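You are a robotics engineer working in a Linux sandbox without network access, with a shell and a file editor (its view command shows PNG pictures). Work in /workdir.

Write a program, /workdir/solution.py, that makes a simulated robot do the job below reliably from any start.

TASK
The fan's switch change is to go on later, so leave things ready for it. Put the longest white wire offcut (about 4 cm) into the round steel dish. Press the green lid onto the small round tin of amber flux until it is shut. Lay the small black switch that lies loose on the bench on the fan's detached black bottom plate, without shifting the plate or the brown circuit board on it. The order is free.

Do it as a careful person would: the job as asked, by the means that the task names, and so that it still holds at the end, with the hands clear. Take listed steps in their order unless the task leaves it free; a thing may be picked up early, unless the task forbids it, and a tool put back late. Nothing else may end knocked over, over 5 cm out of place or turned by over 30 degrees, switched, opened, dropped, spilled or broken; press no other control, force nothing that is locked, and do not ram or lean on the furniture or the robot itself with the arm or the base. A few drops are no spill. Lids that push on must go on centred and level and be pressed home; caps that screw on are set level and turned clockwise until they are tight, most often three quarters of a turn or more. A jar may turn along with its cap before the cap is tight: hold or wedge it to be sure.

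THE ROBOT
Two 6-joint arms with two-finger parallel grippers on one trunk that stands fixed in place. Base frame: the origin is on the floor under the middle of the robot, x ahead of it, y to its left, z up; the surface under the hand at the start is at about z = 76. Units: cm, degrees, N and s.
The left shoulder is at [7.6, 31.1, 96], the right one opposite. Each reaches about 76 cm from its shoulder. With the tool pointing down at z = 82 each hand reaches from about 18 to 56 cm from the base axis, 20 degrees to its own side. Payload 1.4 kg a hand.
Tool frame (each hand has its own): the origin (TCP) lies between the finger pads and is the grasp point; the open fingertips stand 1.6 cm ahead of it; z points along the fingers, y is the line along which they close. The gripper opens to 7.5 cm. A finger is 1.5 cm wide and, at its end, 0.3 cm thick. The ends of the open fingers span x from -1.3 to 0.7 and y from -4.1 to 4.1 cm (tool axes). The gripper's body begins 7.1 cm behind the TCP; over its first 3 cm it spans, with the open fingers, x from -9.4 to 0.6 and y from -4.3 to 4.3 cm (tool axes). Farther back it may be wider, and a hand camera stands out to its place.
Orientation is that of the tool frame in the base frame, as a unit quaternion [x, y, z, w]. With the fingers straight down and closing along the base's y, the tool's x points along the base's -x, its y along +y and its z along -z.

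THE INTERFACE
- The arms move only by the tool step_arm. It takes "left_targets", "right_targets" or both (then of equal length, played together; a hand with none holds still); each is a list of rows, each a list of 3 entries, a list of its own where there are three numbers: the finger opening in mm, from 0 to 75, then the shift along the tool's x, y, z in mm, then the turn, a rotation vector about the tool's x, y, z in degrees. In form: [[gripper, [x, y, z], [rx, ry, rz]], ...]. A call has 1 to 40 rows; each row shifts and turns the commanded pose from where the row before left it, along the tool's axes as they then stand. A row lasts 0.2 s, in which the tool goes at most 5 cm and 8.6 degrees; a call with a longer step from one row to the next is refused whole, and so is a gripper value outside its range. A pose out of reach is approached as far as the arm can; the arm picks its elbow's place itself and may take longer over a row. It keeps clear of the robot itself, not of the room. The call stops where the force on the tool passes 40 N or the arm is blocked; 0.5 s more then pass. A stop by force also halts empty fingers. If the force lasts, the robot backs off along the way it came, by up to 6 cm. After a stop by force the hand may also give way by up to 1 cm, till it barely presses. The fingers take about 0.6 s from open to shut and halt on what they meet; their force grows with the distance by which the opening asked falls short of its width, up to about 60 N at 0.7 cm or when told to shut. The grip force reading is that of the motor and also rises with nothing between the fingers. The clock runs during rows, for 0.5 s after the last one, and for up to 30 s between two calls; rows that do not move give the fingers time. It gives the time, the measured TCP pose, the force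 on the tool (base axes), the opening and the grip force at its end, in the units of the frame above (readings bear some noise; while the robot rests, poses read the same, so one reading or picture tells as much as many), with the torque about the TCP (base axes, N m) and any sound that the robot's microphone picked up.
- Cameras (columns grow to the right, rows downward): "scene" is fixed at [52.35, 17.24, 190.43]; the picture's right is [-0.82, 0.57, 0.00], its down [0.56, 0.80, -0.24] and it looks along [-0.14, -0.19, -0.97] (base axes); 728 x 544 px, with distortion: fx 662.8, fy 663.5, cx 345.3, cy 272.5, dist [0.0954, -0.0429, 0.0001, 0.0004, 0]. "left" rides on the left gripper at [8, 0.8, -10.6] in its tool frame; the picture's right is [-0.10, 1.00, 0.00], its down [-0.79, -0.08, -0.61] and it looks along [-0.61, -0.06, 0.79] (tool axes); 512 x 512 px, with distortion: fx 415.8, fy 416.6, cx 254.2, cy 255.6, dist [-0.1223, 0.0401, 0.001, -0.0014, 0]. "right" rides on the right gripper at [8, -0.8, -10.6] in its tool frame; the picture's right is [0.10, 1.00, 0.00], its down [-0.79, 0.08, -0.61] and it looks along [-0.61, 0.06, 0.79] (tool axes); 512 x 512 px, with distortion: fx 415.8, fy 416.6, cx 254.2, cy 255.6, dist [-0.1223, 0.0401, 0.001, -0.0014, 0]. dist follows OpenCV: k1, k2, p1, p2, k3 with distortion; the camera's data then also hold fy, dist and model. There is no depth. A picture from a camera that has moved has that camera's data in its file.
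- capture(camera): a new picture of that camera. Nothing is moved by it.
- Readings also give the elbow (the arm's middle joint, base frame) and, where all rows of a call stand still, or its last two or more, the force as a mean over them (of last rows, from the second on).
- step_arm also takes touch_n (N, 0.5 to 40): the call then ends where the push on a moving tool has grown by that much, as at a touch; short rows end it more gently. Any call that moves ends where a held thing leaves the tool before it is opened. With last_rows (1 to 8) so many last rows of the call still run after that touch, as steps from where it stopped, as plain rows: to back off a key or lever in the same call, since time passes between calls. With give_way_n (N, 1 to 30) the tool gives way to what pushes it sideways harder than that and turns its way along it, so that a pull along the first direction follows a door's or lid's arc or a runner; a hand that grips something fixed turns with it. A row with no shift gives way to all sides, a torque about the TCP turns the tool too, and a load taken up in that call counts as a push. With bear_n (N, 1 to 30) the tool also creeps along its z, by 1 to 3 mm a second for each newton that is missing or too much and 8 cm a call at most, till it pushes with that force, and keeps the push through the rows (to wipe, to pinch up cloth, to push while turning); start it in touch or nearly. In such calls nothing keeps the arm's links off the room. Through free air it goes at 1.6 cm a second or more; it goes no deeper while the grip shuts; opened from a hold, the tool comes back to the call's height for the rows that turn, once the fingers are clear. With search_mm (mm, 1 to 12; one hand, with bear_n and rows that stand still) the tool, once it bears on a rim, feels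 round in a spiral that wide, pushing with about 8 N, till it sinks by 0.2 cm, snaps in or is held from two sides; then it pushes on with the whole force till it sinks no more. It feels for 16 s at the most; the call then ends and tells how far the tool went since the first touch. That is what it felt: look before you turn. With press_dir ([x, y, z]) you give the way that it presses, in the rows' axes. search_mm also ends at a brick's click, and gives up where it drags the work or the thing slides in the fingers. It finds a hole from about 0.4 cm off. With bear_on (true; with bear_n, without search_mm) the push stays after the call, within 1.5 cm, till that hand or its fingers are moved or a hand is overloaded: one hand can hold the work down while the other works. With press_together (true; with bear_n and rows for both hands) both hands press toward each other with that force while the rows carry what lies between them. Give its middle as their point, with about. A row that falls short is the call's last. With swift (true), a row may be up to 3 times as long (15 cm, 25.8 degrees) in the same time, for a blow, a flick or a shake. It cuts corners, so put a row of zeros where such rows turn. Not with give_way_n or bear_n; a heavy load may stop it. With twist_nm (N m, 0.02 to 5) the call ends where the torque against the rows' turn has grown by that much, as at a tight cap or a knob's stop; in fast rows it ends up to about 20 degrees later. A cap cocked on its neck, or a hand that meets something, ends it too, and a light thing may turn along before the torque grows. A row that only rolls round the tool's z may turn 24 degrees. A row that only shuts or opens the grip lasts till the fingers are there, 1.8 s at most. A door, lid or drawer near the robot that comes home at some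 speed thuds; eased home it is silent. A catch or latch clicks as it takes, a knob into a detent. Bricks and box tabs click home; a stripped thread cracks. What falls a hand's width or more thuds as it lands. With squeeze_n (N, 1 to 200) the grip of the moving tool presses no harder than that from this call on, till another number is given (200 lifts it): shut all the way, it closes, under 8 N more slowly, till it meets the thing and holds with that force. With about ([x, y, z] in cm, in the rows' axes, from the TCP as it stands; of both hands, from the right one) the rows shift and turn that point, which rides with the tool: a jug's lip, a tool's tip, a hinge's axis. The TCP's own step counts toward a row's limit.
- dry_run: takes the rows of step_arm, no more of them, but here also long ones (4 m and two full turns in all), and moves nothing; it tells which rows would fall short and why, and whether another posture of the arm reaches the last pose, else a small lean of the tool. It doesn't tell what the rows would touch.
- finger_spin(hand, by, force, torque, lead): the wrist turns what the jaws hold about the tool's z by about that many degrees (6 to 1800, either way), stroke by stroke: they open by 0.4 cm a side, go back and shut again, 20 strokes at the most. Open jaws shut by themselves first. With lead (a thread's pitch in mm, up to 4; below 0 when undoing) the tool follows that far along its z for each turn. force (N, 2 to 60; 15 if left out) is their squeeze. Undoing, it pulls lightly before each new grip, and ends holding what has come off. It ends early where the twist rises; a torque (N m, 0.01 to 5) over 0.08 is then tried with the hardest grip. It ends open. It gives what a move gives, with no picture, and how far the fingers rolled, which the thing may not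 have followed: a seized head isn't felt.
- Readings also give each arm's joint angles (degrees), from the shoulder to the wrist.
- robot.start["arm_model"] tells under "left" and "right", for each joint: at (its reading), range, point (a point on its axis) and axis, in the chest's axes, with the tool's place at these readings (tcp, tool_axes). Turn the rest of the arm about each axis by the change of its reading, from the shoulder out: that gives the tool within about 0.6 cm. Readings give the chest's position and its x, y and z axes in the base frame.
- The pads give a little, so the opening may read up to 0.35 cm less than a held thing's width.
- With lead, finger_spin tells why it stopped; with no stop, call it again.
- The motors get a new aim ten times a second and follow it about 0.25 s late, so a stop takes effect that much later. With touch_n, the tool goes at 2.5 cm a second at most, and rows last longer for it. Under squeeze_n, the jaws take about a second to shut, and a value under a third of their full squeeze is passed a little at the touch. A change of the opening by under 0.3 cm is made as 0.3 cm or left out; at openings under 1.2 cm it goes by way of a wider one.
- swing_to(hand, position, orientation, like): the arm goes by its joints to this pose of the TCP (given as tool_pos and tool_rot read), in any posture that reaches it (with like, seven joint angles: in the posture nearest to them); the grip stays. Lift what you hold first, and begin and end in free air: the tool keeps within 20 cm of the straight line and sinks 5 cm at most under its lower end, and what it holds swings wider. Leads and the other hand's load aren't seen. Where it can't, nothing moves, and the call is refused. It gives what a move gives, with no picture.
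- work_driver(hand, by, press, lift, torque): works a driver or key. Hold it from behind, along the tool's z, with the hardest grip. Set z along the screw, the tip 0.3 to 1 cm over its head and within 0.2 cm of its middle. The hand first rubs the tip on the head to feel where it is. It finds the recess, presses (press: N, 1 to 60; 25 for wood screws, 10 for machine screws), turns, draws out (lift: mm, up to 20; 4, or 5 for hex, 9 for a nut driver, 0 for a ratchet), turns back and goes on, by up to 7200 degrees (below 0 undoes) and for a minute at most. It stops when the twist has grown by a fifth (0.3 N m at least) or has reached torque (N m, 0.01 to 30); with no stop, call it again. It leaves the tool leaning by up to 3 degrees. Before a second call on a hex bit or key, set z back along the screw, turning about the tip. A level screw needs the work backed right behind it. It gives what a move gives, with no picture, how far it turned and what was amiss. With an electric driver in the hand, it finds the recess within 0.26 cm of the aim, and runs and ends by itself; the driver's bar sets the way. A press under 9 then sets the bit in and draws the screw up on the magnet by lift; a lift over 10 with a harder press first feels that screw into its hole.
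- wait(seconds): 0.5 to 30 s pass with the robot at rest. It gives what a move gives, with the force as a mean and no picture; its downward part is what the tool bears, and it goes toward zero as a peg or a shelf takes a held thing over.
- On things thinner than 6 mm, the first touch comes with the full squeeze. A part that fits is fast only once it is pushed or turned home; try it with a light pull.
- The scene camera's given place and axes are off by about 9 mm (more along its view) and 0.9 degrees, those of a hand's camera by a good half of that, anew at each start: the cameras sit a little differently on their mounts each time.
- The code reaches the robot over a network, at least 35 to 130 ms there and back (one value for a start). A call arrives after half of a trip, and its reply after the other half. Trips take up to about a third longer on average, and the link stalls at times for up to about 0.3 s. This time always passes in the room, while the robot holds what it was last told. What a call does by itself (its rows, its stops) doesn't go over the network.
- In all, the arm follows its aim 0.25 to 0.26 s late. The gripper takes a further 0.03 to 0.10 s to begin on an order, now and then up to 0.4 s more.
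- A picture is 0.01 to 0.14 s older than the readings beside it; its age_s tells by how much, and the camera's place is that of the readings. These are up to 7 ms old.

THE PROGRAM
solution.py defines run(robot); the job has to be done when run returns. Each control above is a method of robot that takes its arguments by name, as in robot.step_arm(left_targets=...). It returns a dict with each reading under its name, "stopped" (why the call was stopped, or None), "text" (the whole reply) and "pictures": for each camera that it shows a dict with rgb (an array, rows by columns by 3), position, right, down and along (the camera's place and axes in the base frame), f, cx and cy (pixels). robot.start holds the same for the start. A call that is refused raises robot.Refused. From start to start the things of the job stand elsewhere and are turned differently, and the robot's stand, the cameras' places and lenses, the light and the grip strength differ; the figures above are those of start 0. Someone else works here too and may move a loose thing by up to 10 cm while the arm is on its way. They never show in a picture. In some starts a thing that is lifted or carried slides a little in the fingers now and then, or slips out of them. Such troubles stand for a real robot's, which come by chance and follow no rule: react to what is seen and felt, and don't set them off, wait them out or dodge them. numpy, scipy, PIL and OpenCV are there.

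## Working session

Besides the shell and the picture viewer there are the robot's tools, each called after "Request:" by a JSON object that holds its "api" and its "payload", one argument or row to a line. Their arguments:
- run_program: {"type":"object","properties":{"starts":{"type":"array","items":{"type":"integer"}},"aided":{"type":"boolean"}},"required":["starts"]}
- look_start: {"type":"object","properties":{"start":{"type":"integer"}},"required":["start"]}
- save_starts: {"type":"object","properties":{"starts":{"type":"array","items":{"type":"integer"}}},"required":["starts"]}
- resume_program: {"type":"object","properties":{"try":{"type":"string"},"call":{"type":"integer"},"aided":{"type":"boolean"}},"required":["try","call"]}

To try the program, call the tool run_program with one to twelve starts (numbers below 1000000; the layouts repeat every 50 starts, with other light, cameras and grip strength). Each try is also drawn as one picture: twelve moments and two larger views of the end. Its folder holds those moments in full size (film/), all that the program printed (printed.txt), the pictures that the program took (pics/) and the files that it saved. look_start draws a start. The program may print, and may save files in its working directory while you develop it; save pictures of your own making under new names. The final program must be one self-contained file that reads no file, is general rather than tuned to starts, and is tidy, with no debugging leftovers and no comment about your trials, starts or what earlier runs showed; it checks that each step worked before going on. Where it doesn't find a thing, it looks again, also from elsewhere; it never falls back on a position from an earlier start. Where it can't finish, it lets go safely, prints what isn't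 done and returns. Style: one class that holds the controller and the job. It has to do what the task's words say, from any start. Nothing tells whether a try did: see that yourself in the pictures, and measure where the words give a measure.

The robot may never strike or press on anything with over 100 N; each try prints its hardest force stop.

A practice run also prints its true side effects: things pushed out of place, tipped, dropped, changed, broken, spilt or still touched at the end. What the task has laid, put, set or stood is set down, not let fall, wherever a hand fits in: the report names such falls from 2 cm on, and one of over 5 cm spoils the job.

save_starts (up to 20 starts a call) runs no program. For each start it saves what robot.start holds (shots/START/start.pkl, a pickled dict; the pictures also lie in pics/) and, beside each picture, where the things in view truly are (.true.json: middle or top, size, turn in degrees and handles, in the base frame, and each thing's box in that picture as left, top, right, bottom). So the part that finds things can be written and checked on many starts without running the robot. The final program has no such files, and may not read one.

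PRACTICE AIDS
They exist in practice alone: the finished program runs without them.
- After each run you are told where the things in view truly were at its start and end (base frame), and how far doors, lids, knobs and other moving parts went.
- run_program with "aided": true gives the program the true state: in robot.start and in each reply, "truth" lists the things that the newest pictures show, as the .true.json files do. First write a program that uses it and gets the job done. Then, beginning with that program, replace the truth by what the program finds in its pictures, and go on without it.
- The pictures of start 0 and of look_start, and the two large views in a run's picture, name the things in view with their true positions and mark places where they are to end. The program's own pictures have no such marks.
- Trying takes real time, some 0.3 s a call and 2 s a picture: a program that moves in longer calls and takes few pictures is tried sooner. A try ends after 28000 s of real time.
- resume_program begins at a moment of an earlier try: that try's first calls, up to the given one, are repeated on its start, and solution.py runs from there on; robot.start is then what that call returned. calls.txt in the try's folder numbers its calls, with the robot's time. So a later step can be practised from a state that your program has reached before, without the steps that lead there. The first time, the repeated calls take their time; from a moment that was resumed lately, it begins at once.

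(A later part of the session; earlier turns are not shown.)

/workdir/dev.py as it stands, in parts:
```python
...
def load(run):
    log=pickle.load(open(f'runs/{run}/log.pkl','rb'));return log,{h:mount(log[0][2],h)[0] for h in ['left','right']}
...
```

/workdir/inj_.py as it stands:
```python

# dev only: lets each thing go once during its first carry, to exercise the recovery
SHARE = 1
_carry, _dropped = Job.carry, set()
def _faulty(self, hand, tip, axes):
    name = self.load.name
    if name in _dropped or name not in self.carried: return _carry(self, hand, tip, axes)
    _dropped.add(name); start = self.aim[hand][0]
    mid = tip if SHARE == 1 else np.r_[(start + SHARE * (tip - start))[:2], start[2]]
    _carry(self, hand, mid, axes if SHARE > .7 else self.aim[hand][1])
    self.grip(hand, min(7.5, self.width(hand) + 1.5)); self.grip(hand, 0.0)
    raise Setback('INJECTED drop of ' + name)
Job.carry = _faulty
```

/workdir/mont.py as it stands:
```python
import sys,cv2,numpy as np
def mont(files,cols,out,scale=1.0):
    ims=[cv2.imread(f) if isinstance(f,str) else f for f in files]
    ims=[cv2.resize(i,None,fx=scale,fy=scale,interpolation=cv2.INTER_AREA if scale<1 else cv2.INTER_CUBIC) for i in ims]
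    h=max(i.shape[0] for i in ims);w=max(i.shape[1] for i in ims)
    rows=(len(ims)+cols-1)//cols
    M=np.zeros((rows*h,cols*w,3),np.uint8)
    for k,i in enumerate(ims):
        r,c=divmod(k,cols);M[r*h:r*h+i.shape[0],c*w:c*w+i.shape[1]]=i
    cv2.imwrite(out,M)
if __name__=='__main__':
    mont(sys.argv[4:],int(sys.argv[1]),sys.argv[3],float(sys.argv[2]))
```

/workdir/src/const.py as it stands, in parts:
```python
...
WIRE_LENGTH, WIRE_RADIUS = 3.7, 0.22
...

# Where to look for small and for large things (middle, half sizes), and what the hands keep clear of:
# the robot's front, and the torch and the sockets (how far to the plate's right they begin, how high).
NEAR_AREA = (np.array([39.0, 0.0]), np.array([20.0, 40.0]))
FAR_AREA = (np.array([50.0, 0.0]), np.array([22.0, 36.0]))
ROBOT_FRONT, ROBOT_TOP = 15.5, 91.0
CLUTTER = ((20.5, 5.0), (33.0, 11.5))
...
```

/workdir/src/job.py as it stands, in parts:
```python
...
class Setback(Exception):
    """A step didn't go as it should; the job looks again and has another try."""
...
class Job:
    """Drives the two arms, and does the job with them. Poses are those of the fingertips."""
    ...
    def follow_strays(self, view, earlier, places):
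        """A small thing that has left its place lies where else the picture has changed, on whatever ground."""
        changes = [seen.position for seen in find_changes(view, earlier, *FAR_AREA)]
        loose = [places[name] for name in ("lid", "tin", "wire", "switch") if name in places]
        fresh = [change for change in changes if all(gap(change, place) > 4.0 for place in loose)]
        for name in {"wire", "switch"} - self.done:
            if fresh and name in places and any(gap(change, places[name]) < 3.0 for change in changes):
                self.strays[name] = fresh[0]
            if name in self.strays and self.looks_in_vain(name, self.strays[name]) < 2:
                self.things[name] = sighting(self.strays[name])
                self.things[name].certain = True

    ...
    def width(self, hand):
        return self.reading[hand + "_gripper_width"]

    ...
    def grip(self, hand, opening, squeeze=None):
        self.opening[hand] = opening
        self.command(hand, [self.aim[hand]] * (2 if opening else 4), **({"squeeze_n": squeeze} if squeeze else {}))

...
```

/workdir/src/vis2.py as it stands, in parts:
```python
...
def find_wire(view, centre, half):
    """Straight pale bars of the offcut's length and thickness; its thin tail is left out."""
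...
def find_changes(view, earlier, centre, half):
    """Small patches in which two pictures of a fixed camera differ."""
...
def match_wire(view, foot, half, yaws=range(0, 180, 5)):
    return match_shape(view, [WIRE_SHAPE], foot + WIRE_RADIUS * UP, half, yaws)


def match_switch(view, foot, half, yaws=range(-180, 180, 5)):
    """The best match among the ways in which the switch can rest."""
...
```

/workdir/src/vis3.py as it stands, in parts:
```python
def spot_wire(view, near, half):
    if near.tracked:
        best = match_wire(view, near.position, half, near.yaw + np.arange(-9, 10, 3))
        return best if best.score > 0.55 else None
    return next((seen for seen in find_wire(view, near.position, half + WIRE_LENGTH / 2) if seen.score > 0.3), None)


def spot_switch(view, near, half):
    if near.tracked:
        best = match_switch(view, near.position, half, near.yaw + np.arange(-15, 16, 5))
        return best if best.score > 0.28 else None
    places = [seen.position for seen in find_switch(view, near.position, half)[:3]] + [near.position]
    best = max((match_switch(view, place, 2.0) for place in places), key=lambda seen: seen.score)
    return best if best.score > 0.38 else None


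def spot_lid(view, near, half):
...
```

```bash
cd /workdir && sed -n 325,435p src/job.py; cat dev.py; cat tr.sh; cat t35.py; ls runs | tail -30
```

```text
        place = self.goal(holder)
        bearing = self.bearing(hand, place)
        roll, pitch = combinations((0, -20, 20), np.arange(0, 41, 4))
        cost = (roll / 20) ** 2 + ((pitch - 10) / 25) ** 2
        return self.choose(hand, holder, place + 1.5 * along(bearing), tool_axes(bearing + roll, pitch), cost)

    def clear_spot(self):
        """A clear place on the bench between the two arms."""
        x, y = combinations(np.arange(29.0, 42.0), np.arange(-12.0, 13.0))
        places = np.column_stack([x, y, np.full(len(x), BENCH_Z)])
        crowding = sum(np.maximum(KINDS[name].radius + 7.0 - gap(places, thing.position), 0.0)
                       for name, thing in self.things.items())
        return places[np.argmin(np.hypot(x - 34.0, y) + 5.0 * crowding)]

    # Picking and placing

    def fetch(self, hand, name, grips, relay_grips=None):
        """Take a thing in this hand. If it can't get at it, the other hand first lays it between the two."""
        self.need(name)
        try:
            self.pick(hand, name, grips)
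        except OutOfReach:
            self.park(hand)
            self.relay(next(side for side in SIDES if side != hand), name, relay_grips or grips)
            self.pick(hand, name, grips)

    def relay(self, hand, name, grips):
        self.pick(hand, name, grips)
        place, axes = self.clear_spot(), turn(-self.load.tilt) @ self.load.home[1]
        self.set_down(hand, place, turn(np.radians(self.bearing(hand, place) - yaw_of(axes)) * UP) @ axes)
        self.things[name] = sighting(place)
        self.park(hand)

    def pick(self, hand, name, grips):
        """Come down on a thing, looking again on the way, and lift it.

        The touch of the bench tells by how much the hand is lower than it reads (`sink`), which corrects the last look.
        """
        self.visit(hand, name)
        body, thing = KINDS[name], self.things[name]
        level, (axes, cost) = turn(thing.tilt), grips(hand, thing)
        axes = level.T @ self.choose(hand, name, thing.position, level @ axes, cost)
        self.opening[hand] = body.opening
        tilts, sink, rises = [], 0.0, (6.0, 2.1, 0.0)
        for _ in range(3):
            for rise in rises:
                self.go(hand, thing.position + (sink + body.height + 0.9) * UP + rise * slant(axes), level @ axes)
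                view = self.look(hand)
                thing = self.sight(name, moved_view(view, -sink * UP), 2.5)
                tilts.append(thing.tilt)
                level = turn(np.mean(tilts, axis=0))
            touched = self.lower(hand, thing.position + sink * UP, 0.0 if name == "lid" and self.covered else 1.5)
            tip, now = self.pose(hand)
            sink = hand_points(tip, now, body.opening)[:, 2].min() - BENCH_Z if touched else 0.0
            thing = self.sight(name, moved_view(view, -sink * UP), 2.5)
            if gap(thing.position, tip) < 0.55:
                break
            self.nudge(hand, 4.0 * UP)
            rises = (3.6, 0.0)
        else:
            raise Setback(f"the fingers didn't come down round the {name}")
        if touched:
            self.nudge(hand, 0.6 * UP)
        tip, now = self.pose(hand)
        self.grip(hand, body.width + 1.0)
        self.grip(hand, 0.0, SQUEEZE)
        self.load = SimpleNamespace(hand=hand, name=name, home=(tip, self.aim[hand][1]), tilt=np.mean(tilts, axis=0),
                                    foot=(thing.position + sink * UP - tip) @ now)
        del self.things[name]
        self.go(hand, tip + 3.0 * UP, self.aim[hand][1], pace=1.0)
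        if not self.holding():
            raise Setback(f"the {name} didn't stay in the fingers")

    def holding(self):
        width = KINDS[self.load.name].width
        return max(0.15, width - 0.6) < self.width(self.load.hand) < width + 0.7

    def bring(self, hand, holder, axes, ahead, height):
        """Carry the load to where the hand can see its goal."""
        place = self.goal(holder) * [1, 1, 0] + (BENCH_Z + height) * UP
        self.carry(hand, place + ahead * along(yaw_of(axes)), axes)

    def set_down(self, hand, place, axes):
        """Lower the load till it or the fingertips rest on what is there, and let go."""
        self.carry(hand, place + 3.2 * UP, axes)
        self.settle(hand, place + 1.6 * UP, 0.4)
        if not self.lower(hand, place, 1.5, steer=False):
            raise Setback(f"nothing was felt under the {self.load.name}")
        self.release(hand)

    def release(self, hand):
        self.nudge(hand, 0.5 * UP)
        self.grip(hand, min(7.5, self.width(hand) + 1.4), 200.0)
        self.load = None
        self.nudge(hand, 4.0 * UP)

    # The lid

    def seat_lid(self, hand):
        """Set the lid on the tin, level and centred by seeing both in one picture, and let go."""
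        swing = self.swing(hand, self.load.home[0], self.goal("tin"))
        self.things["tin"].tilt = swing @ self.load.tilt
        self.bring(hand, "tin", swing @ self.load.home[1], 2.0, RIM_HEIGHT + 5.0)
        tin = self.sight("tin", self.look_past_lid(hand)[0], 5.0)
        rim, upright = self.goal("tin"), turn(tin.tilt) @ UP
        for _ in range(3):
            for height in (3.6, 2.6, 1.8):
                self.settle(hand, rim + height * UP - self.pose(hand)[1] @ self.load.foot, 0.12)
                lid, rim = self.lid_over_rim(hand, rim)
                target = self.pose(hand)[0] + rim - lid[:3] + ((lid[:3] - rim) @ upright) * (upright - UP)
                askew = np.cross(normal_of(lid), upright)
import pickle,json,glob,sys
for f in ['head','const','geo','vis1']+[x for x in ['vis2','vis3','arm','job'] if glob.glob(f'src/{x}.py')]: exec(compile(open(f'/workdir/src/{f}.py').read(),f,'exec'))
from mont import mont
np.set_printoptions(precision=2,suppress=True,linewidth=200)
def tool(r,h):return np.array(r[h+'_tool_pos']),Rotation.from_quat(r[h+'_tool_rot']).as_matrix()
def mount(d,h):
    v=make_view(d['pictures'][h]);p,R=tool(d,h);v.place=R.T@(v.place-p);v.axes=R.T@v.axes
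    return fit_camera_mount(v,d[h+'_gripper_width'])
def hview(pic,r,h,m):
    v=make_view(pic);p,R=tool(r,h);v.place=p+R@m.place;v.axes=R@m.axes;hide_gripper(v,p,R,r[h+'_gripper_width']);return v
def views(run):
    log=pickle.load(open(f'runs/{run}/log.pkl','rb'));d=log[0][2];M={h:mount(d,h)[0] for h in ['left','right']};last=dict(d)
    for n,k,r in log:
        last.update(r)
        if n=='capture' and k['camera']!='scene':
            h=k['camera'];v=hview(r['pictures'][h],last,h,M[h]);v.T={t['name']:t for t in r.get('truth',[])};v.p,v.R=tool(last,h);v.h=h;v.w=last[h+'_gripper_width'];v.q=np.array(last[h+'_joint angles']);yield v
def draw(v,*pts,s=2):
    im=v.rgb[...,::-1].copy();im[v.hidden>0]*=[1.5,1,1];im=cv2.resize(im.clip(0,255).astype(np.uint8),None,fx=s,fy=s,interpolation=cv2.INTER_CUBIC)
    for P in pts:
        for u in np.reshape(P,(-1,2)):cv2.circle(im,(int((u[0]+.5)*s),int((u[1]+.5)*s)),1,(0,0,255),-1)
    return im
import re,functools
@functools.lru_cache(3)
def load(run):
    log=pickle.load(open(f'runs/{run}/log.pkl','rb'));return log,{h:mount(log[0][2],h)[0] for h in ['left','right']}
def call_view(run,i):
    log,M=load(run);last={};T={}
    for n,k,r in log[:i+1]:
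        last.update(r);T.update({t['name']:t for t in r.get('truth') or []})
    h=k['camera'];v=hview(r['pictures'][h],last,h,M[h]);v.T=T;v.p,v.R=tool(last,h);v.tip=v.p+v.R@TIP;v.h=h;v.w=last[h+'_gripper_width'];return v
def calls(run,pat):
    return [(int(re.search(r'#(\d+)',l).group(1)),l) for l in open(f'runs/{run}/trace.txt') if re.search(pat,l)]
def runs(pat):return sorted(p.split('/')[1] for p in glob.glob(f'runs/{pat}/trace.txt'))
#!/bin/bash
# tr.sh RUN from to [regex]
awk -v a=$2 -v b=$3 '{split($2,x,"#"); if (x[2]>=a && x[2]<=b) print}' runs/$1/trace.txt | grep -E "${4:-.}" | grep -v tidy_up | sed -E 's/^ *[0-9.]+ //; s/ -> None//; s/  +/ /g; s/\[ /[/g; s/ \]/]/g; s/\.\. \.\. //; /^#[0-9]+ choose/s/ tip.*//' | cut -c1-${5:-220}
from dev import *
def find_changes(view, earlier, centre, half):
    plans=[plan_view(v,centre,half,0.2,1.0) for v in (view,earlier)]
    now,then=(cv2.GaussianBlur(np.log(p.rgb+25),(0,0),0.8) for p in plans)
    d=now-then; d-=cv2.GaussianBlur(d,(0,0),8)
    c=np.abs(d).max(axis=2)
    return plans[0],c
ims=[]
for run,drops in [('015_start26',(42,99)),('015_start27',(28,113)),('015_start28',(29,60)),('015_start29',(31,80))]:
    log,M=load(run); S=[i for i,(n,k,r) in enumerate(log) if n=='capture' and k['camera']=='scene']
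    for dr in drops:
        a=max(i for i in S if i<dr);b=min(i for i in S if i>dr)
        va,vb=(make_view(log[i][2]['pictures']['scene']) for i in (a,b))
        p,c=find_changes(vb,va,np.array([45.,0]),np.array([26.,40]))
        sc=mean_over(p,(c-0.06).clip(0,0.2),np.hypot(*stencil(p,1.6))<1.6)
        print(run,dr,[(tuple(x.position[:2].round(1).tolist()),round(x.score,3)) for x in peaks(p,sc,0.001,4,6)],[(t['name'][-6:],t['centre']) for t in log[b][2]['truth'] if t['name'] in('white wire offcut','new power switch')])
        ims.append((c*600).clip(0,255).astype(np.uint8))
cv2.imwrite('v/a.png',np.vstack([np.hstack(ims[:4]),np.hstack(ims[4:])]))
011_start10
012_start10
013_start12
013_start13
013_start14
013_start16
013_start17
013_start18
013_start19
013_start5
014_start12
014_start17
014_start19
014_start20
014_start21
014_start22
014_start24
014_start25
015_start26
015_start27
015_start28
015_start29
016_start23
016_start27
016_start30
016_start31
016_start32
016_start33
016_start34
016_start35
```

```bash
cd /workdir && python3 - <<'E'
import re
def sub(f,a,b):
    s=open(f).read(); assert s.count(a)==1,(f,a,s.count(a)); open(f,'w').write(s.replace(a,b))
sub('src/const.py','''# Where to look for small and for large things (middle, half sizes), and what the hands keep clear of:
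# the robot's front, and the torch and the sockets (how far to the plate's right they begin, how high).
''','''# Where to look for small things, large things and fallen things (middle, half sizes), and what the hands keep
# clear of: the robot's front, and the torch and the sockets (how far to the plate's right they begin, how high).
''')
sub('src/const.py','ROBOT_FRONT, ROBOT_TOP','WHOLE_AREA = (np.array([45.0, 0.0]), np.array([26.0, 35.0]))\nROBOT_FRONT, ROBOT_TOP')
sub('src/job.py','find_changes(view, earlier, *FAR_AREA)','find_changes(view, earlier, *WHOLE_AREA)')
sub('src/vis3.py','''    return next((seen for seen in find_wire(view, near.position, half + WIRE_LENGTH / 2) if seen.score > 0.3), None)
''','''    found = [seen for seen in find_wire(view, near.position, half + WIRE_LENGTH / 2) if seen.score > 0.3]
    if near.certain and not found:
        found = [seen for seen in [match_wire(view, near.position, 6.0)] if seen.score > 0.6]
    return found[0] if found else None
''')
sub('src/vis3.py','''    best = max((match_switch(view, place, 2.0) for place in places), key=lambda seen: seen.score)
''','''    best = max((match_switch(view, place, 2.0) for place in places), key=lambda seen: seen.score)
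    if near.certain and best.score <= 0.38:
        best = match_switch(view, near.position, 6.0)
''')
E
cat > inj.py <<'E'

# dev only: lets each thing go once during its first carry, to exercise the recovery
SHARE = @F@
_carry, _dropped = Job.carry, set()
_bring = Job.bring
def _faulty(self, hand, tip, axes):
    name = self.load.name
    if name in _dropped or not getattr(self, '_bringing', 0): return _carry(self, hand, tip, axes)
    _dropped.add(name); start = self.aim[hand][0]
    mid = tip if SHARE == 1 else np.r_[(start + SHARE * (tip - start))[:2], start[2]]
    _carry(self, hand, mid, axes if SHARE > .7 else self.aim[hand][1])
    self.grip(hand, min(7.5, self.width(hand) + 1.5)); self.grip(hand, 0.0)
    raise Setback('INJECTED drop of ' + name)
def _b(self, *a):
    self._bringing = 1
    try: return _bring(self, *a)
    finally: self._bringing = 0
Job.carry = _faulty; Job.bring = _b
E
sed 's/@F@/1/' inj.py > inj_.py; ./build.sh dev inj_.py; echo ok; grep -n "search" runs/015_start27/trace.txt | head; ./tr.sh 015_start27 100 200 | head -40
```

```text
ok
133: 450.4 #334 XX search Setback("the switch wasn't found")
#106 lower right [35.76 -7.97 76.19] 1.50 -> True tip [35.88 -7.9 76.64] lag 0.55 w 3.16 F 8.4 TRUE lid-tin [-0.7 -2.7 0.7] t24
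#106 sight switch view 2.50 -> [35.76 -7.97 76.] y-135 s0.54 TRUE [35.6, -8.7, 76.7] y-133.0 t16
#110 pick right switch .. tip [35.65 -8.27 78.91] lag -0.79 w 1.32 F -3.7
#110 choose right plate [62.01 -1.77 80.] -> <27,40,0>
#113 XX carry Setback('INJECTED drop of switch')
#116 survey plate [64.1 -8.9 76.] y21 s0.96; dish [58.6 23.8 76.] y0 s0.67; lid [48.2 9.4 76.] y0 s0.44; switch [22.9 10.85 76.] y0 s0.07
#116 choose left lid [48.2 9.4 85.] -> <-26,10,0>
#119 sight lid view 9.00 -> [50.46 11.64 77.01] y0 s0.96 t[20.17 -9.87] TRUE [49.7, 12.5, 77.6] y-92.0 t24
#119 choose left lid [50.46 11.64 77.01] -> <-22,5,0>
#121 sight lid view 2.50 -> [50.36 12.12 76.85] y0 s0.97 t[19.91 -9.92] TRUE [49.7, 12.5, 77.6] y-92.0 t24
#123 sight lid view 2.50 -> [50. 12.08 77.04] y0 s0.99 t[20.55 -8.28] TRUE [49.7, 12.5, 77.6] y-92.0 t24
#125 sight lid view 2.50 -> [49.96 12.07 77.04] y0 s1.00 t[20.01 -8.08] TRUE [49.7, 12.5, 77.6] y-92.0 t24
#134 lower left [49.96 12.07 77.04] 0.00 -> True tip [50. 12. 77.67] lag 1.18 w 7.44 F 6.6 TRUE lid-tin [-0.7 -2.7 0.7] t24
#134 sight lid view 2.50 -> [49.96 12.07 76.98] y0 s1.00 t[20.05 -8.05] TRUE [49.7, 12.5, 77.6] y-92.0 t24
#138 pick left lid .. tip [49.95 11.97 80.53] lag -0.19 w 5.88 F 0.4
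#140 carry left [34. 0. 79.2] <-47,5,22> tip [34.04 -0. 79.21] lag 0.01 w 5.84 F 0.6
#146 lower left [34. 0. 76.] 1.50 -> True tip [34.07 0.01 77.52] lag 1.15 w 5.84 F 5.6
#149 release left tip [33.84 0.67 80.23] lag -0.65 w 7.24 F -2.3
#149 set_down left [34. 0. 76.] <-47,5,22> tip [33.84 0.67 80.23] lag -0.65 w 7.24 F -2.3
#151 relay left lid .. tip [24.98 47.76 98.18] lag -0.22 w 7.24 F -3.8
#151 XX shut_tin Setback('the lid sat askew on the tin')
#152 survey plate [64.1 -8.9 76.] y24 s0.95; dish [58.6 24. 76.] y0 s0.66; lid [33.4 -2. 76.] y0 s0.43; tin [49. 12.2 76.] y0 s0.78; switch [22.9 10.85 76.] y0 s0.07
#152 choose right plate [60.4 -5.51 80.] -> <24,32,0>
#156 match_switch [60.08 -1.27 76.] y115 s0.22
#158 match_switch [61.65 0.22 76.] y105 s0.14
#160 match_switch [59.84 -0.99 76.] y90 s0.14
#160 XX confirm Setback("the switch wasn't seen where it belongs")
#163 survey plate [64.1 -8.9 76.] y24 s0.95; dish [58.6 23.8 76.] y0 s0.67; lid [33.4 -2. 76.] y0 s0.43; tin [49. 12.2 76.] y0 s0.78; switch [22.75 11. 76.] y0 s0.08
#163 choose left lid [33.4 -2. 85.] -> <-49,10,0>
#166 sight lid view 9.00 -> [34.4 -0.3 76.14] y0 s1.00 t[-1.95 -1.2] TRUE [34.3, 1.2, 76.4] y-114.0 t0
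#166 choose left lid [34.4 -0.3 76.14] -> <-47,5,0>
#168 sight lid view 2.50 -> [34.42 0.14 76.08] y0 s1.00 t[-0.51 -0.21] TRUE [34.3, 1.2, 76.4] y-114.0 t0
#170 sight lid view 2.50 -> [34.42 0.22 76.07] y0 s1.00 t[-1.37 -1.11] TRUE [34.3, 1.2, 76.4] y-114.0 t0
#172 sight lid view 2.50 -> [34.4 0.28 76.09] y0 s1.00 t[-1.67 -1.19] TRUE [34.3, 1.2, 76.4] y-114.0 t0
#183 lower left [34.4 0.28 76.09] 1.50 -> True tip [34.4 0.28 76.26] lag 1.24 w 7.48 F 6.4
#183 sight lid view 2.50 -> [34.4 0.28 75.94] y0 s1.00 t[-1.65 -1.18] TRUE [34.3, 1.2, 76.4] y-114.0 t0
#187 pick left lid .. tip [34.05 0.59 78.43] lag -0.89 w 5.84 F -2.6
#188 carry left [51.87 13.19 82.8] <-21,6,-0> tip [52.03 12.98 83.3] lag 0.50 w 5.76 F -1.0
#189 sight tin view 5.00 -> [50.99 14.87 75.91] y0 s0.69 t[-0.69 -1.74] TRUE [50.4, 15.2, 76.9] y-99.0 t0
#192 lid_over_rim left [50.99 14.87 77.71] -> [50.97 14.85 80.94 -0.01 -0.02] [50.84 14.92 77.67] tip [50.95 14.87 81.45] lag -0.32 w 5.76 F -1.0 TRUE lid-tin [0.1 -0.1 4.7] t1 askew 0.8
```

Request:
{"api": "run_program", "payload": {
  "starts": [26,27,28,29],
  "aided": true
}}

```text
start 26: the program ran to its end; ended at 372 s after 300 calls; force stops 0; side effects: white wire offcut was let fall 5 cm into its place; picture: runs/017_start26/film.png
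truly, at the start (base frame, cm): white wire offcut middle [35.5, 10.3, 76.2], turned -160.0 degrees; screw dish middle [55.0, 22.0, 78.1], turned -90.0 degrees; flux tin lid middle [27.0, -18.4, 76.4], turned -121.0 degrees; flux tin middle [35.9, 4.0, 76.9], turned -120.0 degrees; new power switch middle [37.3, -16.3, 76.7], turned -76.0 degrees; fan bottom plate middle [60.4, -11.4, 78.7], turned -68.0 degrees; new power switch button middle [37.7, -17.9, 76.4], slid to -0.0 (shut 0.0, open 0.3); torch slider middle [23.1, -35.5, 79.2], slid to 0.0 (shut 0.0, open 0.7); yellow torch middle [24.9, -35.5, 77.5], turned -90.0 degrees; worn power switch button middle [58.1, -22.8, 80.7], slid to -0.0 (shut 0.0, open 0.3); worn power switch middle [58.9, -21.4, 80.5], turned -118.0 degrees; soldering iron switch middle [24.9, -43.5, 80.0], turned to -12.0 degrees (shut -12.0, open 12.0); red battery connector middle [61.1, -12.2, 80.7], turned -68.0 degrees; fan speed slider middle [60.5, -21.9, 81.2], slid to 0.0 (shut 0.0, open 0.5); red battery wire middle [62.3, -11.0, 81.5]; black battery wire middle [61.1, -8.9, 79.6]
truly, at the end (base frame, cm): white wire offcut middle [51.7, 24.9, 77.6], turned 172.0 degrees; screw dish middle [55.0, 22.0, 78.1], turned -90.0 degrees; flux tin lid middle [35.8, 4.0, 77.6], turned -102.0 degrees; new power switch middle [52.4, -9.6, 80.7], turned 17.0 degrees; fan bottom plate middle [60.4, -11.4, 78.7], turned -68.0 degrees; soldering iron plug middle [25.3, -50.8, 81.0], turned -90.0 degrees; soldering iron switch middle [24.9, -43.5, 80.0], turned to -12.0 degrees (shut -12.0, open 12.0); power strip plug middle [34.3, -50.8, 81.0], turned -90.0 degrees; power strip switch middle [34.0, -43.5, 80.0], turned to 12.0 degrees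 (shut -12.0, open 12.0); torch charging plug middle [28.8, -35.1, 79.7], turned -90.0 degrees; torch slider middle [23.1, -35.5, 79.2], slid to 0.0 (shut 0.0, open 0.7); yellow torch middle [24.9, -35.5, 77.5], turned -90.0 degrees; power strip cord middle [44.5, -43.5, 79.0]; red meter lead middle [50.3, 40.4, 76.3]; charger lead middle [51.5, -36.1, 77.8]; soldering iron cord middle [36.4, -54.6, 66.2]
truly, parts that move: new power switch button slides from 0 (shut) to 3 (open) mm: -0 at the start, -0 to -0 on the way, -0 at the end; torch slider slides from 0 (shut) to 7 (open) mm: 0 at the start, 0 to 0 on the way, 0 at the end; worn power switch button slides from 0 (shut) to 3 (open) mm: -0 at the start, -0 to -0 on the way, -0 at the end; soldering iron switch turns from -12 (shut) to 12 (open) degrees: -12 at the start, -12 to -12 on the way, -12 at the end; fan speed slider slides from 0 (shut) to 5 (open) mm: 0 at the start, 0 to 0 on the way, 0 at the end; power strip switch turns from -12 (shut) to 12 (open) degrees: 12 at the start, 12 to 12 on the way, 12 at the end; night lamp slider slides from 0 (shut) to 5 (open) mm: 0 at the start, 0 to 0 on the way, 0 at the end
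Not done: the white wire offcut is not in the dish (the wire isn't where it was)
['29:INJECTED drop of wire', '61:INJECTED drop of switch', '92:INJECTED drop of lid', "98:the wire isn't where it was", 'relay', '142:the lid sat askew on the tin', '143:the left hand has no safe way to the wire', '144:the right arm fell short', "238:the wire isn't where it was", '241:the left hand has no safe way to the wire', "244:the wire isn't where it was", '265:the left hand has no safe way to the wire', "268:the wire isn't where it was", '271:the left hand has no safe way to the wire', "274:the wire isn't where it was", '295:the left hand has no safe way to the wire', "298:the wire isn't where it was"] t 371.5 calls 301 real 272

start 27: the program ran to its end; ended at 328 s after 266 calls; force stops 0; side effects: white wire offcut was let fall 3 cm into its place; picture: runs/017_start27/film.png
truly, at the start (base frame, cm): white wire offcut middle [42.5, 23.5, 76.2], turned -121.0 degrees; screw dish middle [60.0, 27.0, 78.1], turned -90.0 degrees; flux tin lid middle [38.0, -0.6, 76.4], turned -100.0 degrees; flux tin middle [50.4, 15.2, 76.9], turned -99.0 degrees; new power switch middle [35.6, -8.7, 76.7], turned -133.0 degrees; fan bottom plate middle [65.4, -6.4, 78.7], turned -68.0 degrees; new power switch button middle [34.5, -9.8, 76.4], slid to -0.0 (shut 0.0, open 0.3); torch slider middle [28.1, -30.5, 79.2], slid to 0.0 (shut 0.0, open 0.7); yellow torch middle [29.9, -30.5, 77.5], turned -90.0 degrees; soldering iron switch middle [29.9, -38.5, 80.0], turned to -12.0 degrees (shut -12.0, open 12.0); power strip switch middle [39.0, -38.5, 80.0], turned to 12.0 degrees (shut -12.0, open 12.0); red meter lead middle [55.3, 45.4, 76.3]; worn power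 switch middle [63.9, -16.4, 80.5], turned -118.0 degrees; black battery wire middle [66.1, -3.9, 79.6]; red battery wire middle [67.3, -6.0, 81.5]; fan control board middle [66.9, -12.9, 80.7], turned -118.0 degrees
truly, at the end (base frame, cm): white wire offcut middle [56.6, 25.9, 77.6], turned 171.0 degrees; screw dish middle [60.0, 27.0, 78.1], turned -90.0 degrees; flux tin lid middle [50.4, 15.2, 77.6], turned -77.0 degrees; flux tin middle [50.4, 15.2, 76.9], turned -99.0 degrees; new power switch middle [59.8, -4.3, 80.7], turned -152.0 degrees; fan bottom plate middle [65.4, -6.4, 78.7], turned -68.0 degrees; soldering iron plug middle [30.3, -45.8, 81.0], turned -90.0 degrees; soldering iron switch middle [29.9, -38.5, 80.0], turned to -12.0 degrees (shut -12.0, open 12.0); power strip plug middle [39.3, -45.8, 81.0], turned -90.0 degrees; power strip switch middle [39.0, -38.5, 80.0], turned to 12.0 degrees (shut -12.0, open 12.0); torch slider middle [28.1, -30.5, 79.2], slid to 0.0 (shut 0.0, open 0.7); torch charging plug middle [33.8, -30.1, 79.7], turned -90.0 degrees; yellow torch middle [29.9, -30.5, 77.5], turned -90.0 degrees; power strip cord middle [49.5, -38.5, 79.0]; soldering iron cord middle [41.4, -49.6, 66.2]; red meter lead middle [55.3, 45.4, 76.3]
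truly, parts that move: new power switch button slides from 0 (shut) to 3 (open) mm: -0 at the start, -0 to -0 on the way, -0 at the end; torch slider slides from 0 (shut) to 7 (open) mm: 0 at the start, 0 to 0 on the way, 0 at the end; soldering iron switch turns from -12 (shut) to 12 (open) degrees: -12 at the start, -12 to -12 on the way, -12 at the end; power strip switch turns from -12 (shut) to 12 (open) degrees: 12 at the start, 12 to 12 on the way, 12 at the end; night lamp slider slides from 0 (shut) to 5 (open) mm: 0 at the start, 0 to 0 on the way, 0 at the end
Done.
['28:INJECTED drop of wire', "34:the switch isn't where it was", '64:INJECTED drop of lid', '95:INJECTED drop of switch', 'relay', '136:the lid sat askew on the tin'] t 327.7 calls 267 real 268

start 28: the program ran to its end; ended at 948 s after 955 calls; force stops 0; side effects: offcut was dropped, not set down; new switch was dropped, not set down; white wire offcut was let fall 5 cm into its place; new power switch was let fall 6 cm into its place; picture: runs/017_start28/film.png
truly, at the start (base frame, cm): white wire offcut middle [36.4, 12.8, 76.2], turned -11.0 degrees; screw dish middle [55.0, 22.0, 78.1], turned -90.0 degrees; flux tin lid middle [31.7, -11.3, 76.4], turned 4.0 degrees; flux tin middle [26.2, 17.3, 76.9], turned -70.0 degrees; new power switch middle [34.3, -1.2, 76.7], turned -124.0 degrees; fan bottom plate middle [60.4, -11.4, 78.7], turned -68.0 degrees; new power switch button middle [33.4, -2.5, 76.4], slid to -0.0 (shut 0.0, open 0.3); torch charging plug middle [28.8, -35.1, 79.7], turned -90.0 degrees; yellow torch middle [24.9, -35.5, 77.5], turned -90.0 degrees; worn power switch button middle [58.1, -22.8, 80.7], slid to -0.0 (shut 0.0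, open 0.3); worn power switch middle [58.9, -21.4, 80.5], turned -118.0 degrees; red battery connector middle [61.1, -12.2, 80.7], turned -68.0 degrees; fan speed slider middle [60.5, -21.9, 81.2], slid to 0.0 (shut 0.0, open 0.5); red battery wire middle [62.3, -11.0, 81.5]; black battery wire middle [61.1, -8.9, 79.6]; fan control board middle [61.9, -17.9, 80.7], turned -118.0 degrees
truly, at the end (base frame, cm): white wire offcut middle [52.5, 23.0, 77.6], turned -5.0 degrees; screw dish middle [55.0, 22.0, 78.1], turned -90.0 degrees; flux tin lid middle [33.8, -0.7, 76.4], turned 51.0 degrees; flux tin middle [26.1, 17.2, 76.9], turned -71.0 degrees; new power switch middle [48.4, -9.4, 76.7], turned 9.0 degrees; fan bottom plate middle [60.4, -11.4, 78.7], turned -68.0 degrees; soldering iron plug middle [25.3, -50.8, 81.0], turned -90.0 degrees; soldering iron switch middle [24.9, -43.5, 80.0], turned to -12.0 degrees (shut -12.0, open 12.0); power strip plug middle [34.3, -50.8, 81.0], turned -90.0 degrees; power strip switch middle [34.0, -43.5, 80.0], turned to 12.0 degrees (shut -12.0, open 12.0); torch charging plug middle [28.8, -35.1, 79.7], turned -90.0 degrees; torch slider middle [23.1, -35.5, 79.2], slid to 0.0 (shut 0.0, open 0.7); yellow torch middle [24.9, -35.5, 77.5], turned -90.0 degrees; power strip cord middle [44.5, -43.5, 79.0]; red meter lead middle [50.3, 40.4, 76.3]; charger lead middle [51.5, -36.1, 77.8]
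truly, parts that move: new power switch button slides from 0 (shut) to 3 (open) mm: -0 at the start, -0 to -0 on the way, -0 at the end; worn power switch button slides from 0 (shut) to 3 (open) mm: -0 at the start, -0 to -0 on the way, -0 at the end; fan speed slider slides from 0 (shut) to 5 (open) mm: 0 at the start, 0 to 0 on the way, 0 at the end; soldering iron switch turns from -12 (shut) to 12 (open) degrees: -12 at the start, -12 to -12 on the way, -12 at the end; power strip switch turns from -12 (shut) to 12 (open) degrees: 12 at the start, 12 to 12 on the way, 12 at the end; torch slider slides from 0 (shut) to 7 (open) mm: 0 at the start, 0 to 0 on the way, 0 at the end; night lamp slider slides from 0 (shut) to 5 (open) mm: 0 at the start, 0 to 0 on the way, 0 at the end
Not done: the switch is not on the bottom plate (the fingers didn't come down round the switch); the flux tin is not shut (the lid sat askew on the tin)
['29:INJECTED drop of wire', '60:INJECTED drop of switch', "70:the lid isn't where it was", "129:the fingers didn't come down round the switch", '159:INJECTED drop of lid', "218:the fingers didn't come down round the switch", "326:the lid didn't snap home", "384:the fingers didn't come down round the switch", 'relay', '426:the lid sat askew on the tin', "485:the fingers didn't come down round the switch", "585:the lid didn't snap home", "647:the fingers didn't come down round the switch", 'relay', '688:the lid sat askew on the tin', "750:the fingers didn't come down round the switch", "852:the lid didn't snap home", "915:the fingers didn't come down round the switch", 'relay', '955:the lid sat askew on the tin'] t 947.5 calls 956 real 756

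start 29: the program ran to its end; ended at 331 s after 289 calls; force stops 0; side effects: white wire offcut was let fall 3 cm into its place; picture: runs/017_start29/film.png
truly, at the start (base frame, cm): white wire offcut middle [44.0, 20.4, 76.2], turned -110.0 degrees; screw dish middle [55.0, 27.0, 78.1], turned -90.0 degrees; flux tin lid middle [26.5, -2.4, 76.4], turned 91.0 degrees; flux tin middle [37.8, 20.4, 76.9], turned 82.0 degrees; new power switch middle [41.0, -14.0, 76.7], turned 122.0 degrees; fan bottom plate middle [60.4, -6.4, 78.7], turned -68.0 degrees; new power switch button middle [40.1, -12.7, 76.4], slid to -0.0 (shut 0.0, open 0.3); torch charging plug middle [28.8, -30.1, 79.7], turned -90.0 degrees; torch slider middle [23.1, -30.5, 79.2], slid to 0.0 (shut 0.0, open 0.7); yellow torch middle [24.9, -30.5, 77.5], turned -90.0 degrees; red meter lead middle [50.3, 45.4, 76.3]; soldering iron switch middle [24.9, -38.5, 80.0], turned to -12.0 degrees (shut -12.0, open 12.0); worn power switch button middle [58.1, -17.8, 80.7], slid to -0.0 (shut 0.0, open 0.3); worn power switch middle [58.9, -16.4, 80.5], turned -118.0 degrees; power strip switch middle [34.0, -38.5, 80.0], turned to 12.0 degrees (shut -12.0, open 12.0); red battery connector middle [61.1, -7.2, 80.7], turned -68.0 degrees
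truly, at the end (base frame, cm): white wire offcut middle [51.4, 26.9, 77.6], turned 0.0 degrees; screw dish middle [55.0, 27.0, 78.1], turned -90.0 degrees; flux tin lid middle [37.5, 20.5, 77.6], turned 136.0 degrees; flux tin middle [37.5, 20.5, 76.9], turned 82.0 degrees; new power switch middle [57.5, -2.5, 80.6], turned -149.0 degrees; fan bottom plate middle [60.4, -6.4, 78.7], turned -68.0 degrees; soldering iron plug middle [25.3, -45.8, 81.0], turned -90.0 degrees; power strip plug middle [34.3, -45.8, 81.0], turned -90.0 degrees; soldering iron switch middle [24.9, -38.5, 80.0], turned to -12.0 degrees (shut -12.0, open 12.0); power strip switch middle [34.0, -38.5, 80.0], turned to 12.0 degrees (shut -12.0, open 12.0); torch charging plug middle [28.8, -30.1, 79.7], turned -90.0 degrees; torch slider middle [23.1, -30.5, 79.2], slid to 0.0 (shut 0.0, open 0.7); yellow torch middle [24.9, -30.5, 77.5], turned -90.0 degrees; power strip cord middle [44.5, -38.5, 79.0]; red meter lead middle [50.3, 45.4, 76.3]; soldering iron cord middle [36.4, -49.6, 66.2]
truly, parts that move: new power switch button slides from 0 (shut) to 3 (open) mm: -0 at the start, -0 to -0 on the way, -0 at the end; torch slider slides from 0 (shut) to 7 (open) mm: 0 at the start, 0 to 0 on the way, 0 at the end; soldering iron switch turns from -12 (shut) to 12 (open) degrees: -12 at the start, -12 to -12 on the way, -12 at the end; worn power switch button slides from 0 (shut) to 3 (open) mm: -0 at the start, -0 to -0 on the way, -0 at the end; power strip switch turns from -12 (shut) to 12 (open) degrees: 12 at the start, 12 to 12 on the way, 12 at the end; night lamp slider slides from 0 (shut) to 5 (open) mm: 0 at the start, 0 to 0 on the way, 0 at the end
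Done.
['31:INJECTED drop of wire', '64:INJECTED drop of switch', '94:INJECTED drop of lid', 'relay', '138:the lid sat askew on the tin', '172:stopped in row 1 (left hand): the held thing ', 'relay', '213:the lid sat askew on the tin'] t 330.8 calls 290 real 254
```

```bash
cd /workdir && ./tr.sh 017_start28 95 330 | cut -c1-200 | head -90
```

```text
#95 sight switch view 2.50 -> [47.87 -8.73 76.] y5 s0.46 TRUE [48.3, -9.4, 76.7] y9.0 t168
#97 sight switch view 2.50 -> [47.28 -9.09 76.] y5 s0.46 TRUE [48.3, -9.4, 76.7] y9.0 t168
#113 lower right [47.28 -9.09 76.99] 1.50 -> True tip [47.29 -9.09 76.49] lag 1.10 w 3.24 F 6.7
#113 sight switch view 2.50 -> [49.17 -9.18 76.] y0 s0.47 TRUE [48.3, -9.4, 76.7] y9.0 t168
#116 sight switch view 2.50 -> [49.4 -9. 76.] y0 s0.45 TRUE [48.3, -9.4, 76.7] y9.0 t168
#118 sight switch view 2.50 -> [49.04 -9.05 76.] y10 s0.43 TRUE [48.3, -9.4, 76.7] y9.0 t168
#128 lower right [49.04 -9.05 76.08] 1.50 -> True tip [49.17 -9.02 77.4] lag 1.42 w 3.24 F 7.9
#128 sight switch view 2.50 -> [47.33 -9.23 76.] y10 s0.40 TRUE [48.3, -9.4, 76.7] y9.0 t168
#129 XX pick Setback("the fingers didn't come down round the switch")
#132 survey plate [61.1 -11.6 76.] y24 s0.75; dish [56. 22.2 76.] y0 s0.71; lid [29.6 -16.8 76.] y0 s0.44; tin [26.6 17.2 76.] y0 s1.03; switch [49.8 -10. 76.] y0 s0.00
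#132 choose left lid [29.6 -16.8 85.] -> <-63,20,0>
#135 sight lid view 9.00 -> [29.63 -15.22 75.81] y0 s1.00 t[2.02 0.66] TRUE [29.1, -15.9, 76.4] y4.0 t0
#135 choose left lid [29.63 -15.22 75.81] -> <-92,13,-1>
#137 sight lid view 2.50 -> [29.72 -15.29 76.11] y0 s1.00 t[1.68 1.16] TRUE [29.1, -15.9, 76.4] y4.0 t0
#139 sight lid view 2.50 -> [29.71 -15.43 76.18] y0 s1.00 t[1.94 1.16] TRUE [29.1, -15.9, 76.4] y4.0 t0
#141 sight lid view 2.50 -> [29.65 -15.56 76.17] y0 s1.00 t[1.85 0.82] TRUE [29.1, -15.9, 76.4] y4.0 t0
#152 lower left [29.65 -15.56 76.17] 1.50 -> True tip [29.6 -15.56 76.41] lag 1.28 w 7.52 F 4.6
#152 sight lid view 2.50 -> [29.65 -15.56 76.] y0 s1.00 t[1.85 0.82] TRUE [29.1, -15.9, 76.4] y4.0 t0
#156 pick left lid .. tip [29.4 -15.08 78.23] lag -1.19 w 5.72 F -2.3
#159 XX carry Setback('INJECTED drop of lid')
#162 survey plate [61.1 -11.6 76.] y24 s0.72; dish [56. 22.2 76.] y0 s0.71; lid [32.6 13. 76.] y0 s0.44; tin [26.6 17.2 76.] y0 s1.03; switch [49.8 -10. 76.] y0 s0.00
#162 choose right switch [49.8 -10. 85.] -> <25,20,0>
#165 sight switch view 9.00 -> [49.17 -8.51 76.] y10 s0.47 TRUE [48.3, -9.4, 76.7] y9.0 t168
#165 choose right plate [56.77 -6.71 80.] -> <25,24,0>
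#165 choose right switch [49.17 -8.51 76.] -> <0,30,0>
#167 sight switch view 2.50 -> [49.22 -8.78 76.] y5 s0.45 TRUE [48.3, -9.4, 76.7] y9.0 t168
#169 sight switch view 2.50 -> [49.26 -8.96 76.] y10 s0.43 TRUE [48.3, -9.4, 76.7] y9.0 t168
#171 sight switch view 2.50 -> [49.17 -9.23 76.] y0 s0.45 TRUE [48.3, -9.4, 76.7] y9.0 t168
#180 lower right [49.17 -9.23 76.] 1.50 -> True tip [49.28 -9.19 77.44] lag 1.29 w 3.28 F 5.7
#180 sight switch view 2.50 -> [47.01 -9.18 76.] y5 s0.43 TRUE [48.3, -9.4, 76.7] y9.0 t168
#183 sight switch view 2.50 -> [47.82 -8.73 76.] y5 s0.46 TRUE [48.3, -9.4, 76.7] y9.0 t168
#185 sight switch view 2.50 -> [47.15 -9.05 76.] y5 s0.39 TRUE [48.3, -9.4, 76.7] y9.0 t168
#202 lower right [47.15 -9.05 77.03] 1.50 -> True tip [47.18 -9.03 76.48] lag 1.30 w 3.28 F 5.6
#202 sight switch view 2.50 -> [49.17 -9.18 76.] y-5 s0.43 TRUE [48.3, -9.4, 76.7] y9.0 t168
#205 sight switch view 2.50 -> [49.26 -9. 76.] y5 s0.43 TRUE [48.3, -9.4, 76.7] y9.0 t168
#207 sight switch view 2.50 -> [49.13 -9.05 76.] y10 s0.48 TRUE [48.3, -9.4, 76.7] y9.0 t168
#217 lower right [49.13 -9.05 76.07] 1.50 -> True tip [49.28 -8.96 77.46] lag 1.49 w 3.28 F 6.1
#217 sight switch view 2.50 -> [47.01 -9.14 76.] y5 s0.38 TRUE [48.3, -9.4, 76.7] y9.0 t168
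#218 XX pick Setback("the fingers didn't come down round the switch")
#221 survey plate [61.1 -11.6 76.] y21 s0.72; dish [56. 22.2 76.] y0 s0.71; lid [32.6 13. 76.] y0 s0.44; tin [26.6 17.2 76.] y0 s1.03; switch [49.8 -10. 76.] y0 s0.00
#221 choose left lid [32.6 13. 85.] -> <-33,-0,0>
#224 sight lid view 9.00 -> [32.36 13.58 75.35] y0 s0.91 t[-0.56 1.55] TRUE [32.3, 13.3, 76.4] y63.0 t180
#224 choose left lid [32.36 13.58 75.35] -> <-32,-1,-1>
#226 sight lid view 2.50 -> [32.27 13.72 76.02] y0 s0.95 t[-0.62 6.78] TRUE [32.3, 13.3, 76.4] y63.0 t180
#228 sight lid view 2.50 -> [32.32 13.59 76.17] y0 s0.94 t[-1.25 6.85] TRUE [32.3, 13.3, 76.4] y63.0 t180
#230 sight lid view 2.50 -> [32.4 13.58 76.14] y0 s0.92 t[-2.49 6.19] TRUE [32.3, 13.3, 76.4] y63.0 t180
#240 lower left [32.4 13.58 76.14] 1.50 -> True tip [32.36 13.63 76.34] lag 0.97 w 7.48 F 6.1
#240 sight lid view 2.50 -> [32.39 13.59 76.16] y0 s0.91 t[-2.25 6.53] TRUE [32.3, 13.3, 76.4] y63.0 t180
#244 pick left lid .. tip [32.01 13.97 78.75] lag -0.63 w 5.72 F -4.1
#246 carry left [28.08 16.75 82.8] <-31,-5,-4> tip [28.21 16.56 82.52] lag -0.28 w 5.72 F -0.2
#247 sight tin view 5.00 -> [26.22 17.82 76.05] y0 s0.70 t[-0.55 5.37] TRUE [26.2, 17.3, 76.9] y-70.0 t0
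#249 lid_over_rim left [26.22 17.82 77.85] -> [26.24 17.8 81.78 0. 0.08] [26.15 17.62 77.84] tip [26.1 17.89 81.97] lag -0.21 w 5.72 F -1.0 TRUE lid-tin [-0.2 0.2 5.1] t179 askew 1.3
#252 lid_over_rim left [26.15 17.62 77.84] -> [26.15 17.74 80.71 0. 0.06] [26.11 17.56 77.84] tip [26.02 17.83 80.89] lag 0.24 w 5.72 F 2.1 TRUE lid-tin [-0.2 0.2 4.1] t180 askew 2.0
#255 lid_over_rim left [26.11 17.56 77.84] -> [26.07 17.6 79.76 -0. 0.06] [26.14 17.53 77.85] tip [25.95 17.67 79.91] lag 0.23 w 5.72 F 1.7 TRUE lid-tin [-0.2 0.1 3.1] t180 askew 2.0
#265 lower left [26.2 17.62 77.99] 1.20 -> True tip [26.26 17.56 78.07] lag 0.89 w 5.72 F 7.7 TRUE lid-tin [0. -0.1 1.3] t180
#268 release left tip [25.67 17.95 81.21] lag -0.47 w 7.12 F -2.2 TRUE lid-tin [0. -0.1 1.3] t180
#268 seat_lid left tip [25.67 17.95 81.21] lag -0.47 w 7.12 F -2.2
#269 sight lid view 2.50 -> [26.16 17.49 77.87] y0 s0.98 t[-2.02 5.21] TRUE [26.2, 17.2, 78.2] y64.0 t180
#282 lower left [26.42 17.34 78.64] 1.50 -> True tip [26.4 17.33 78.13] lag 0.79 w 0.00 F 6.0 TRUE lid-tin [0. -0.1 1.3] t180
#294 press_lid left tip [25.9 17.64 80.92] lag -0.46 w 0.00 F -2.8 TRUE lid-tin [0. -0.1 1.3] t180
#295 sight lid view 2.50 -> [26.28 17.37 77.36] y0 s0.78 t[-1.48 -0.07] TRUE [26.2, 17.2, 78.2] y64.0 t180
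#306 lower left [26.54 17.21 78.13] 1.50 -> True tip [26.51 17.2 78.15] lag 0.82 w 0.00 F 5.8 TRUE lid-tin [0. -0.1 1.3] t180
#326 press_lid left tip [26.53 17.33 81.37] lag -0.46 w 0.00 F -2.1 TRUE lid-tin [0. -0.1 1.3] t180
#326 XX shut_tin Setback("the lid didn't snap home")
#329 survey plate [61.1 -11.6 76.] y21 s0.72; dish [56. 22.2 76.] y0 s0.71; lid [25.8 17. 76.] y0 s0.44; tin [28.6 -37.2 76.] y0 s0.53; switch [49.8 -10. 76.] y0 s0.00
#329 choose right switch [49.8 -10. 85.] -> <25,20,0>
```

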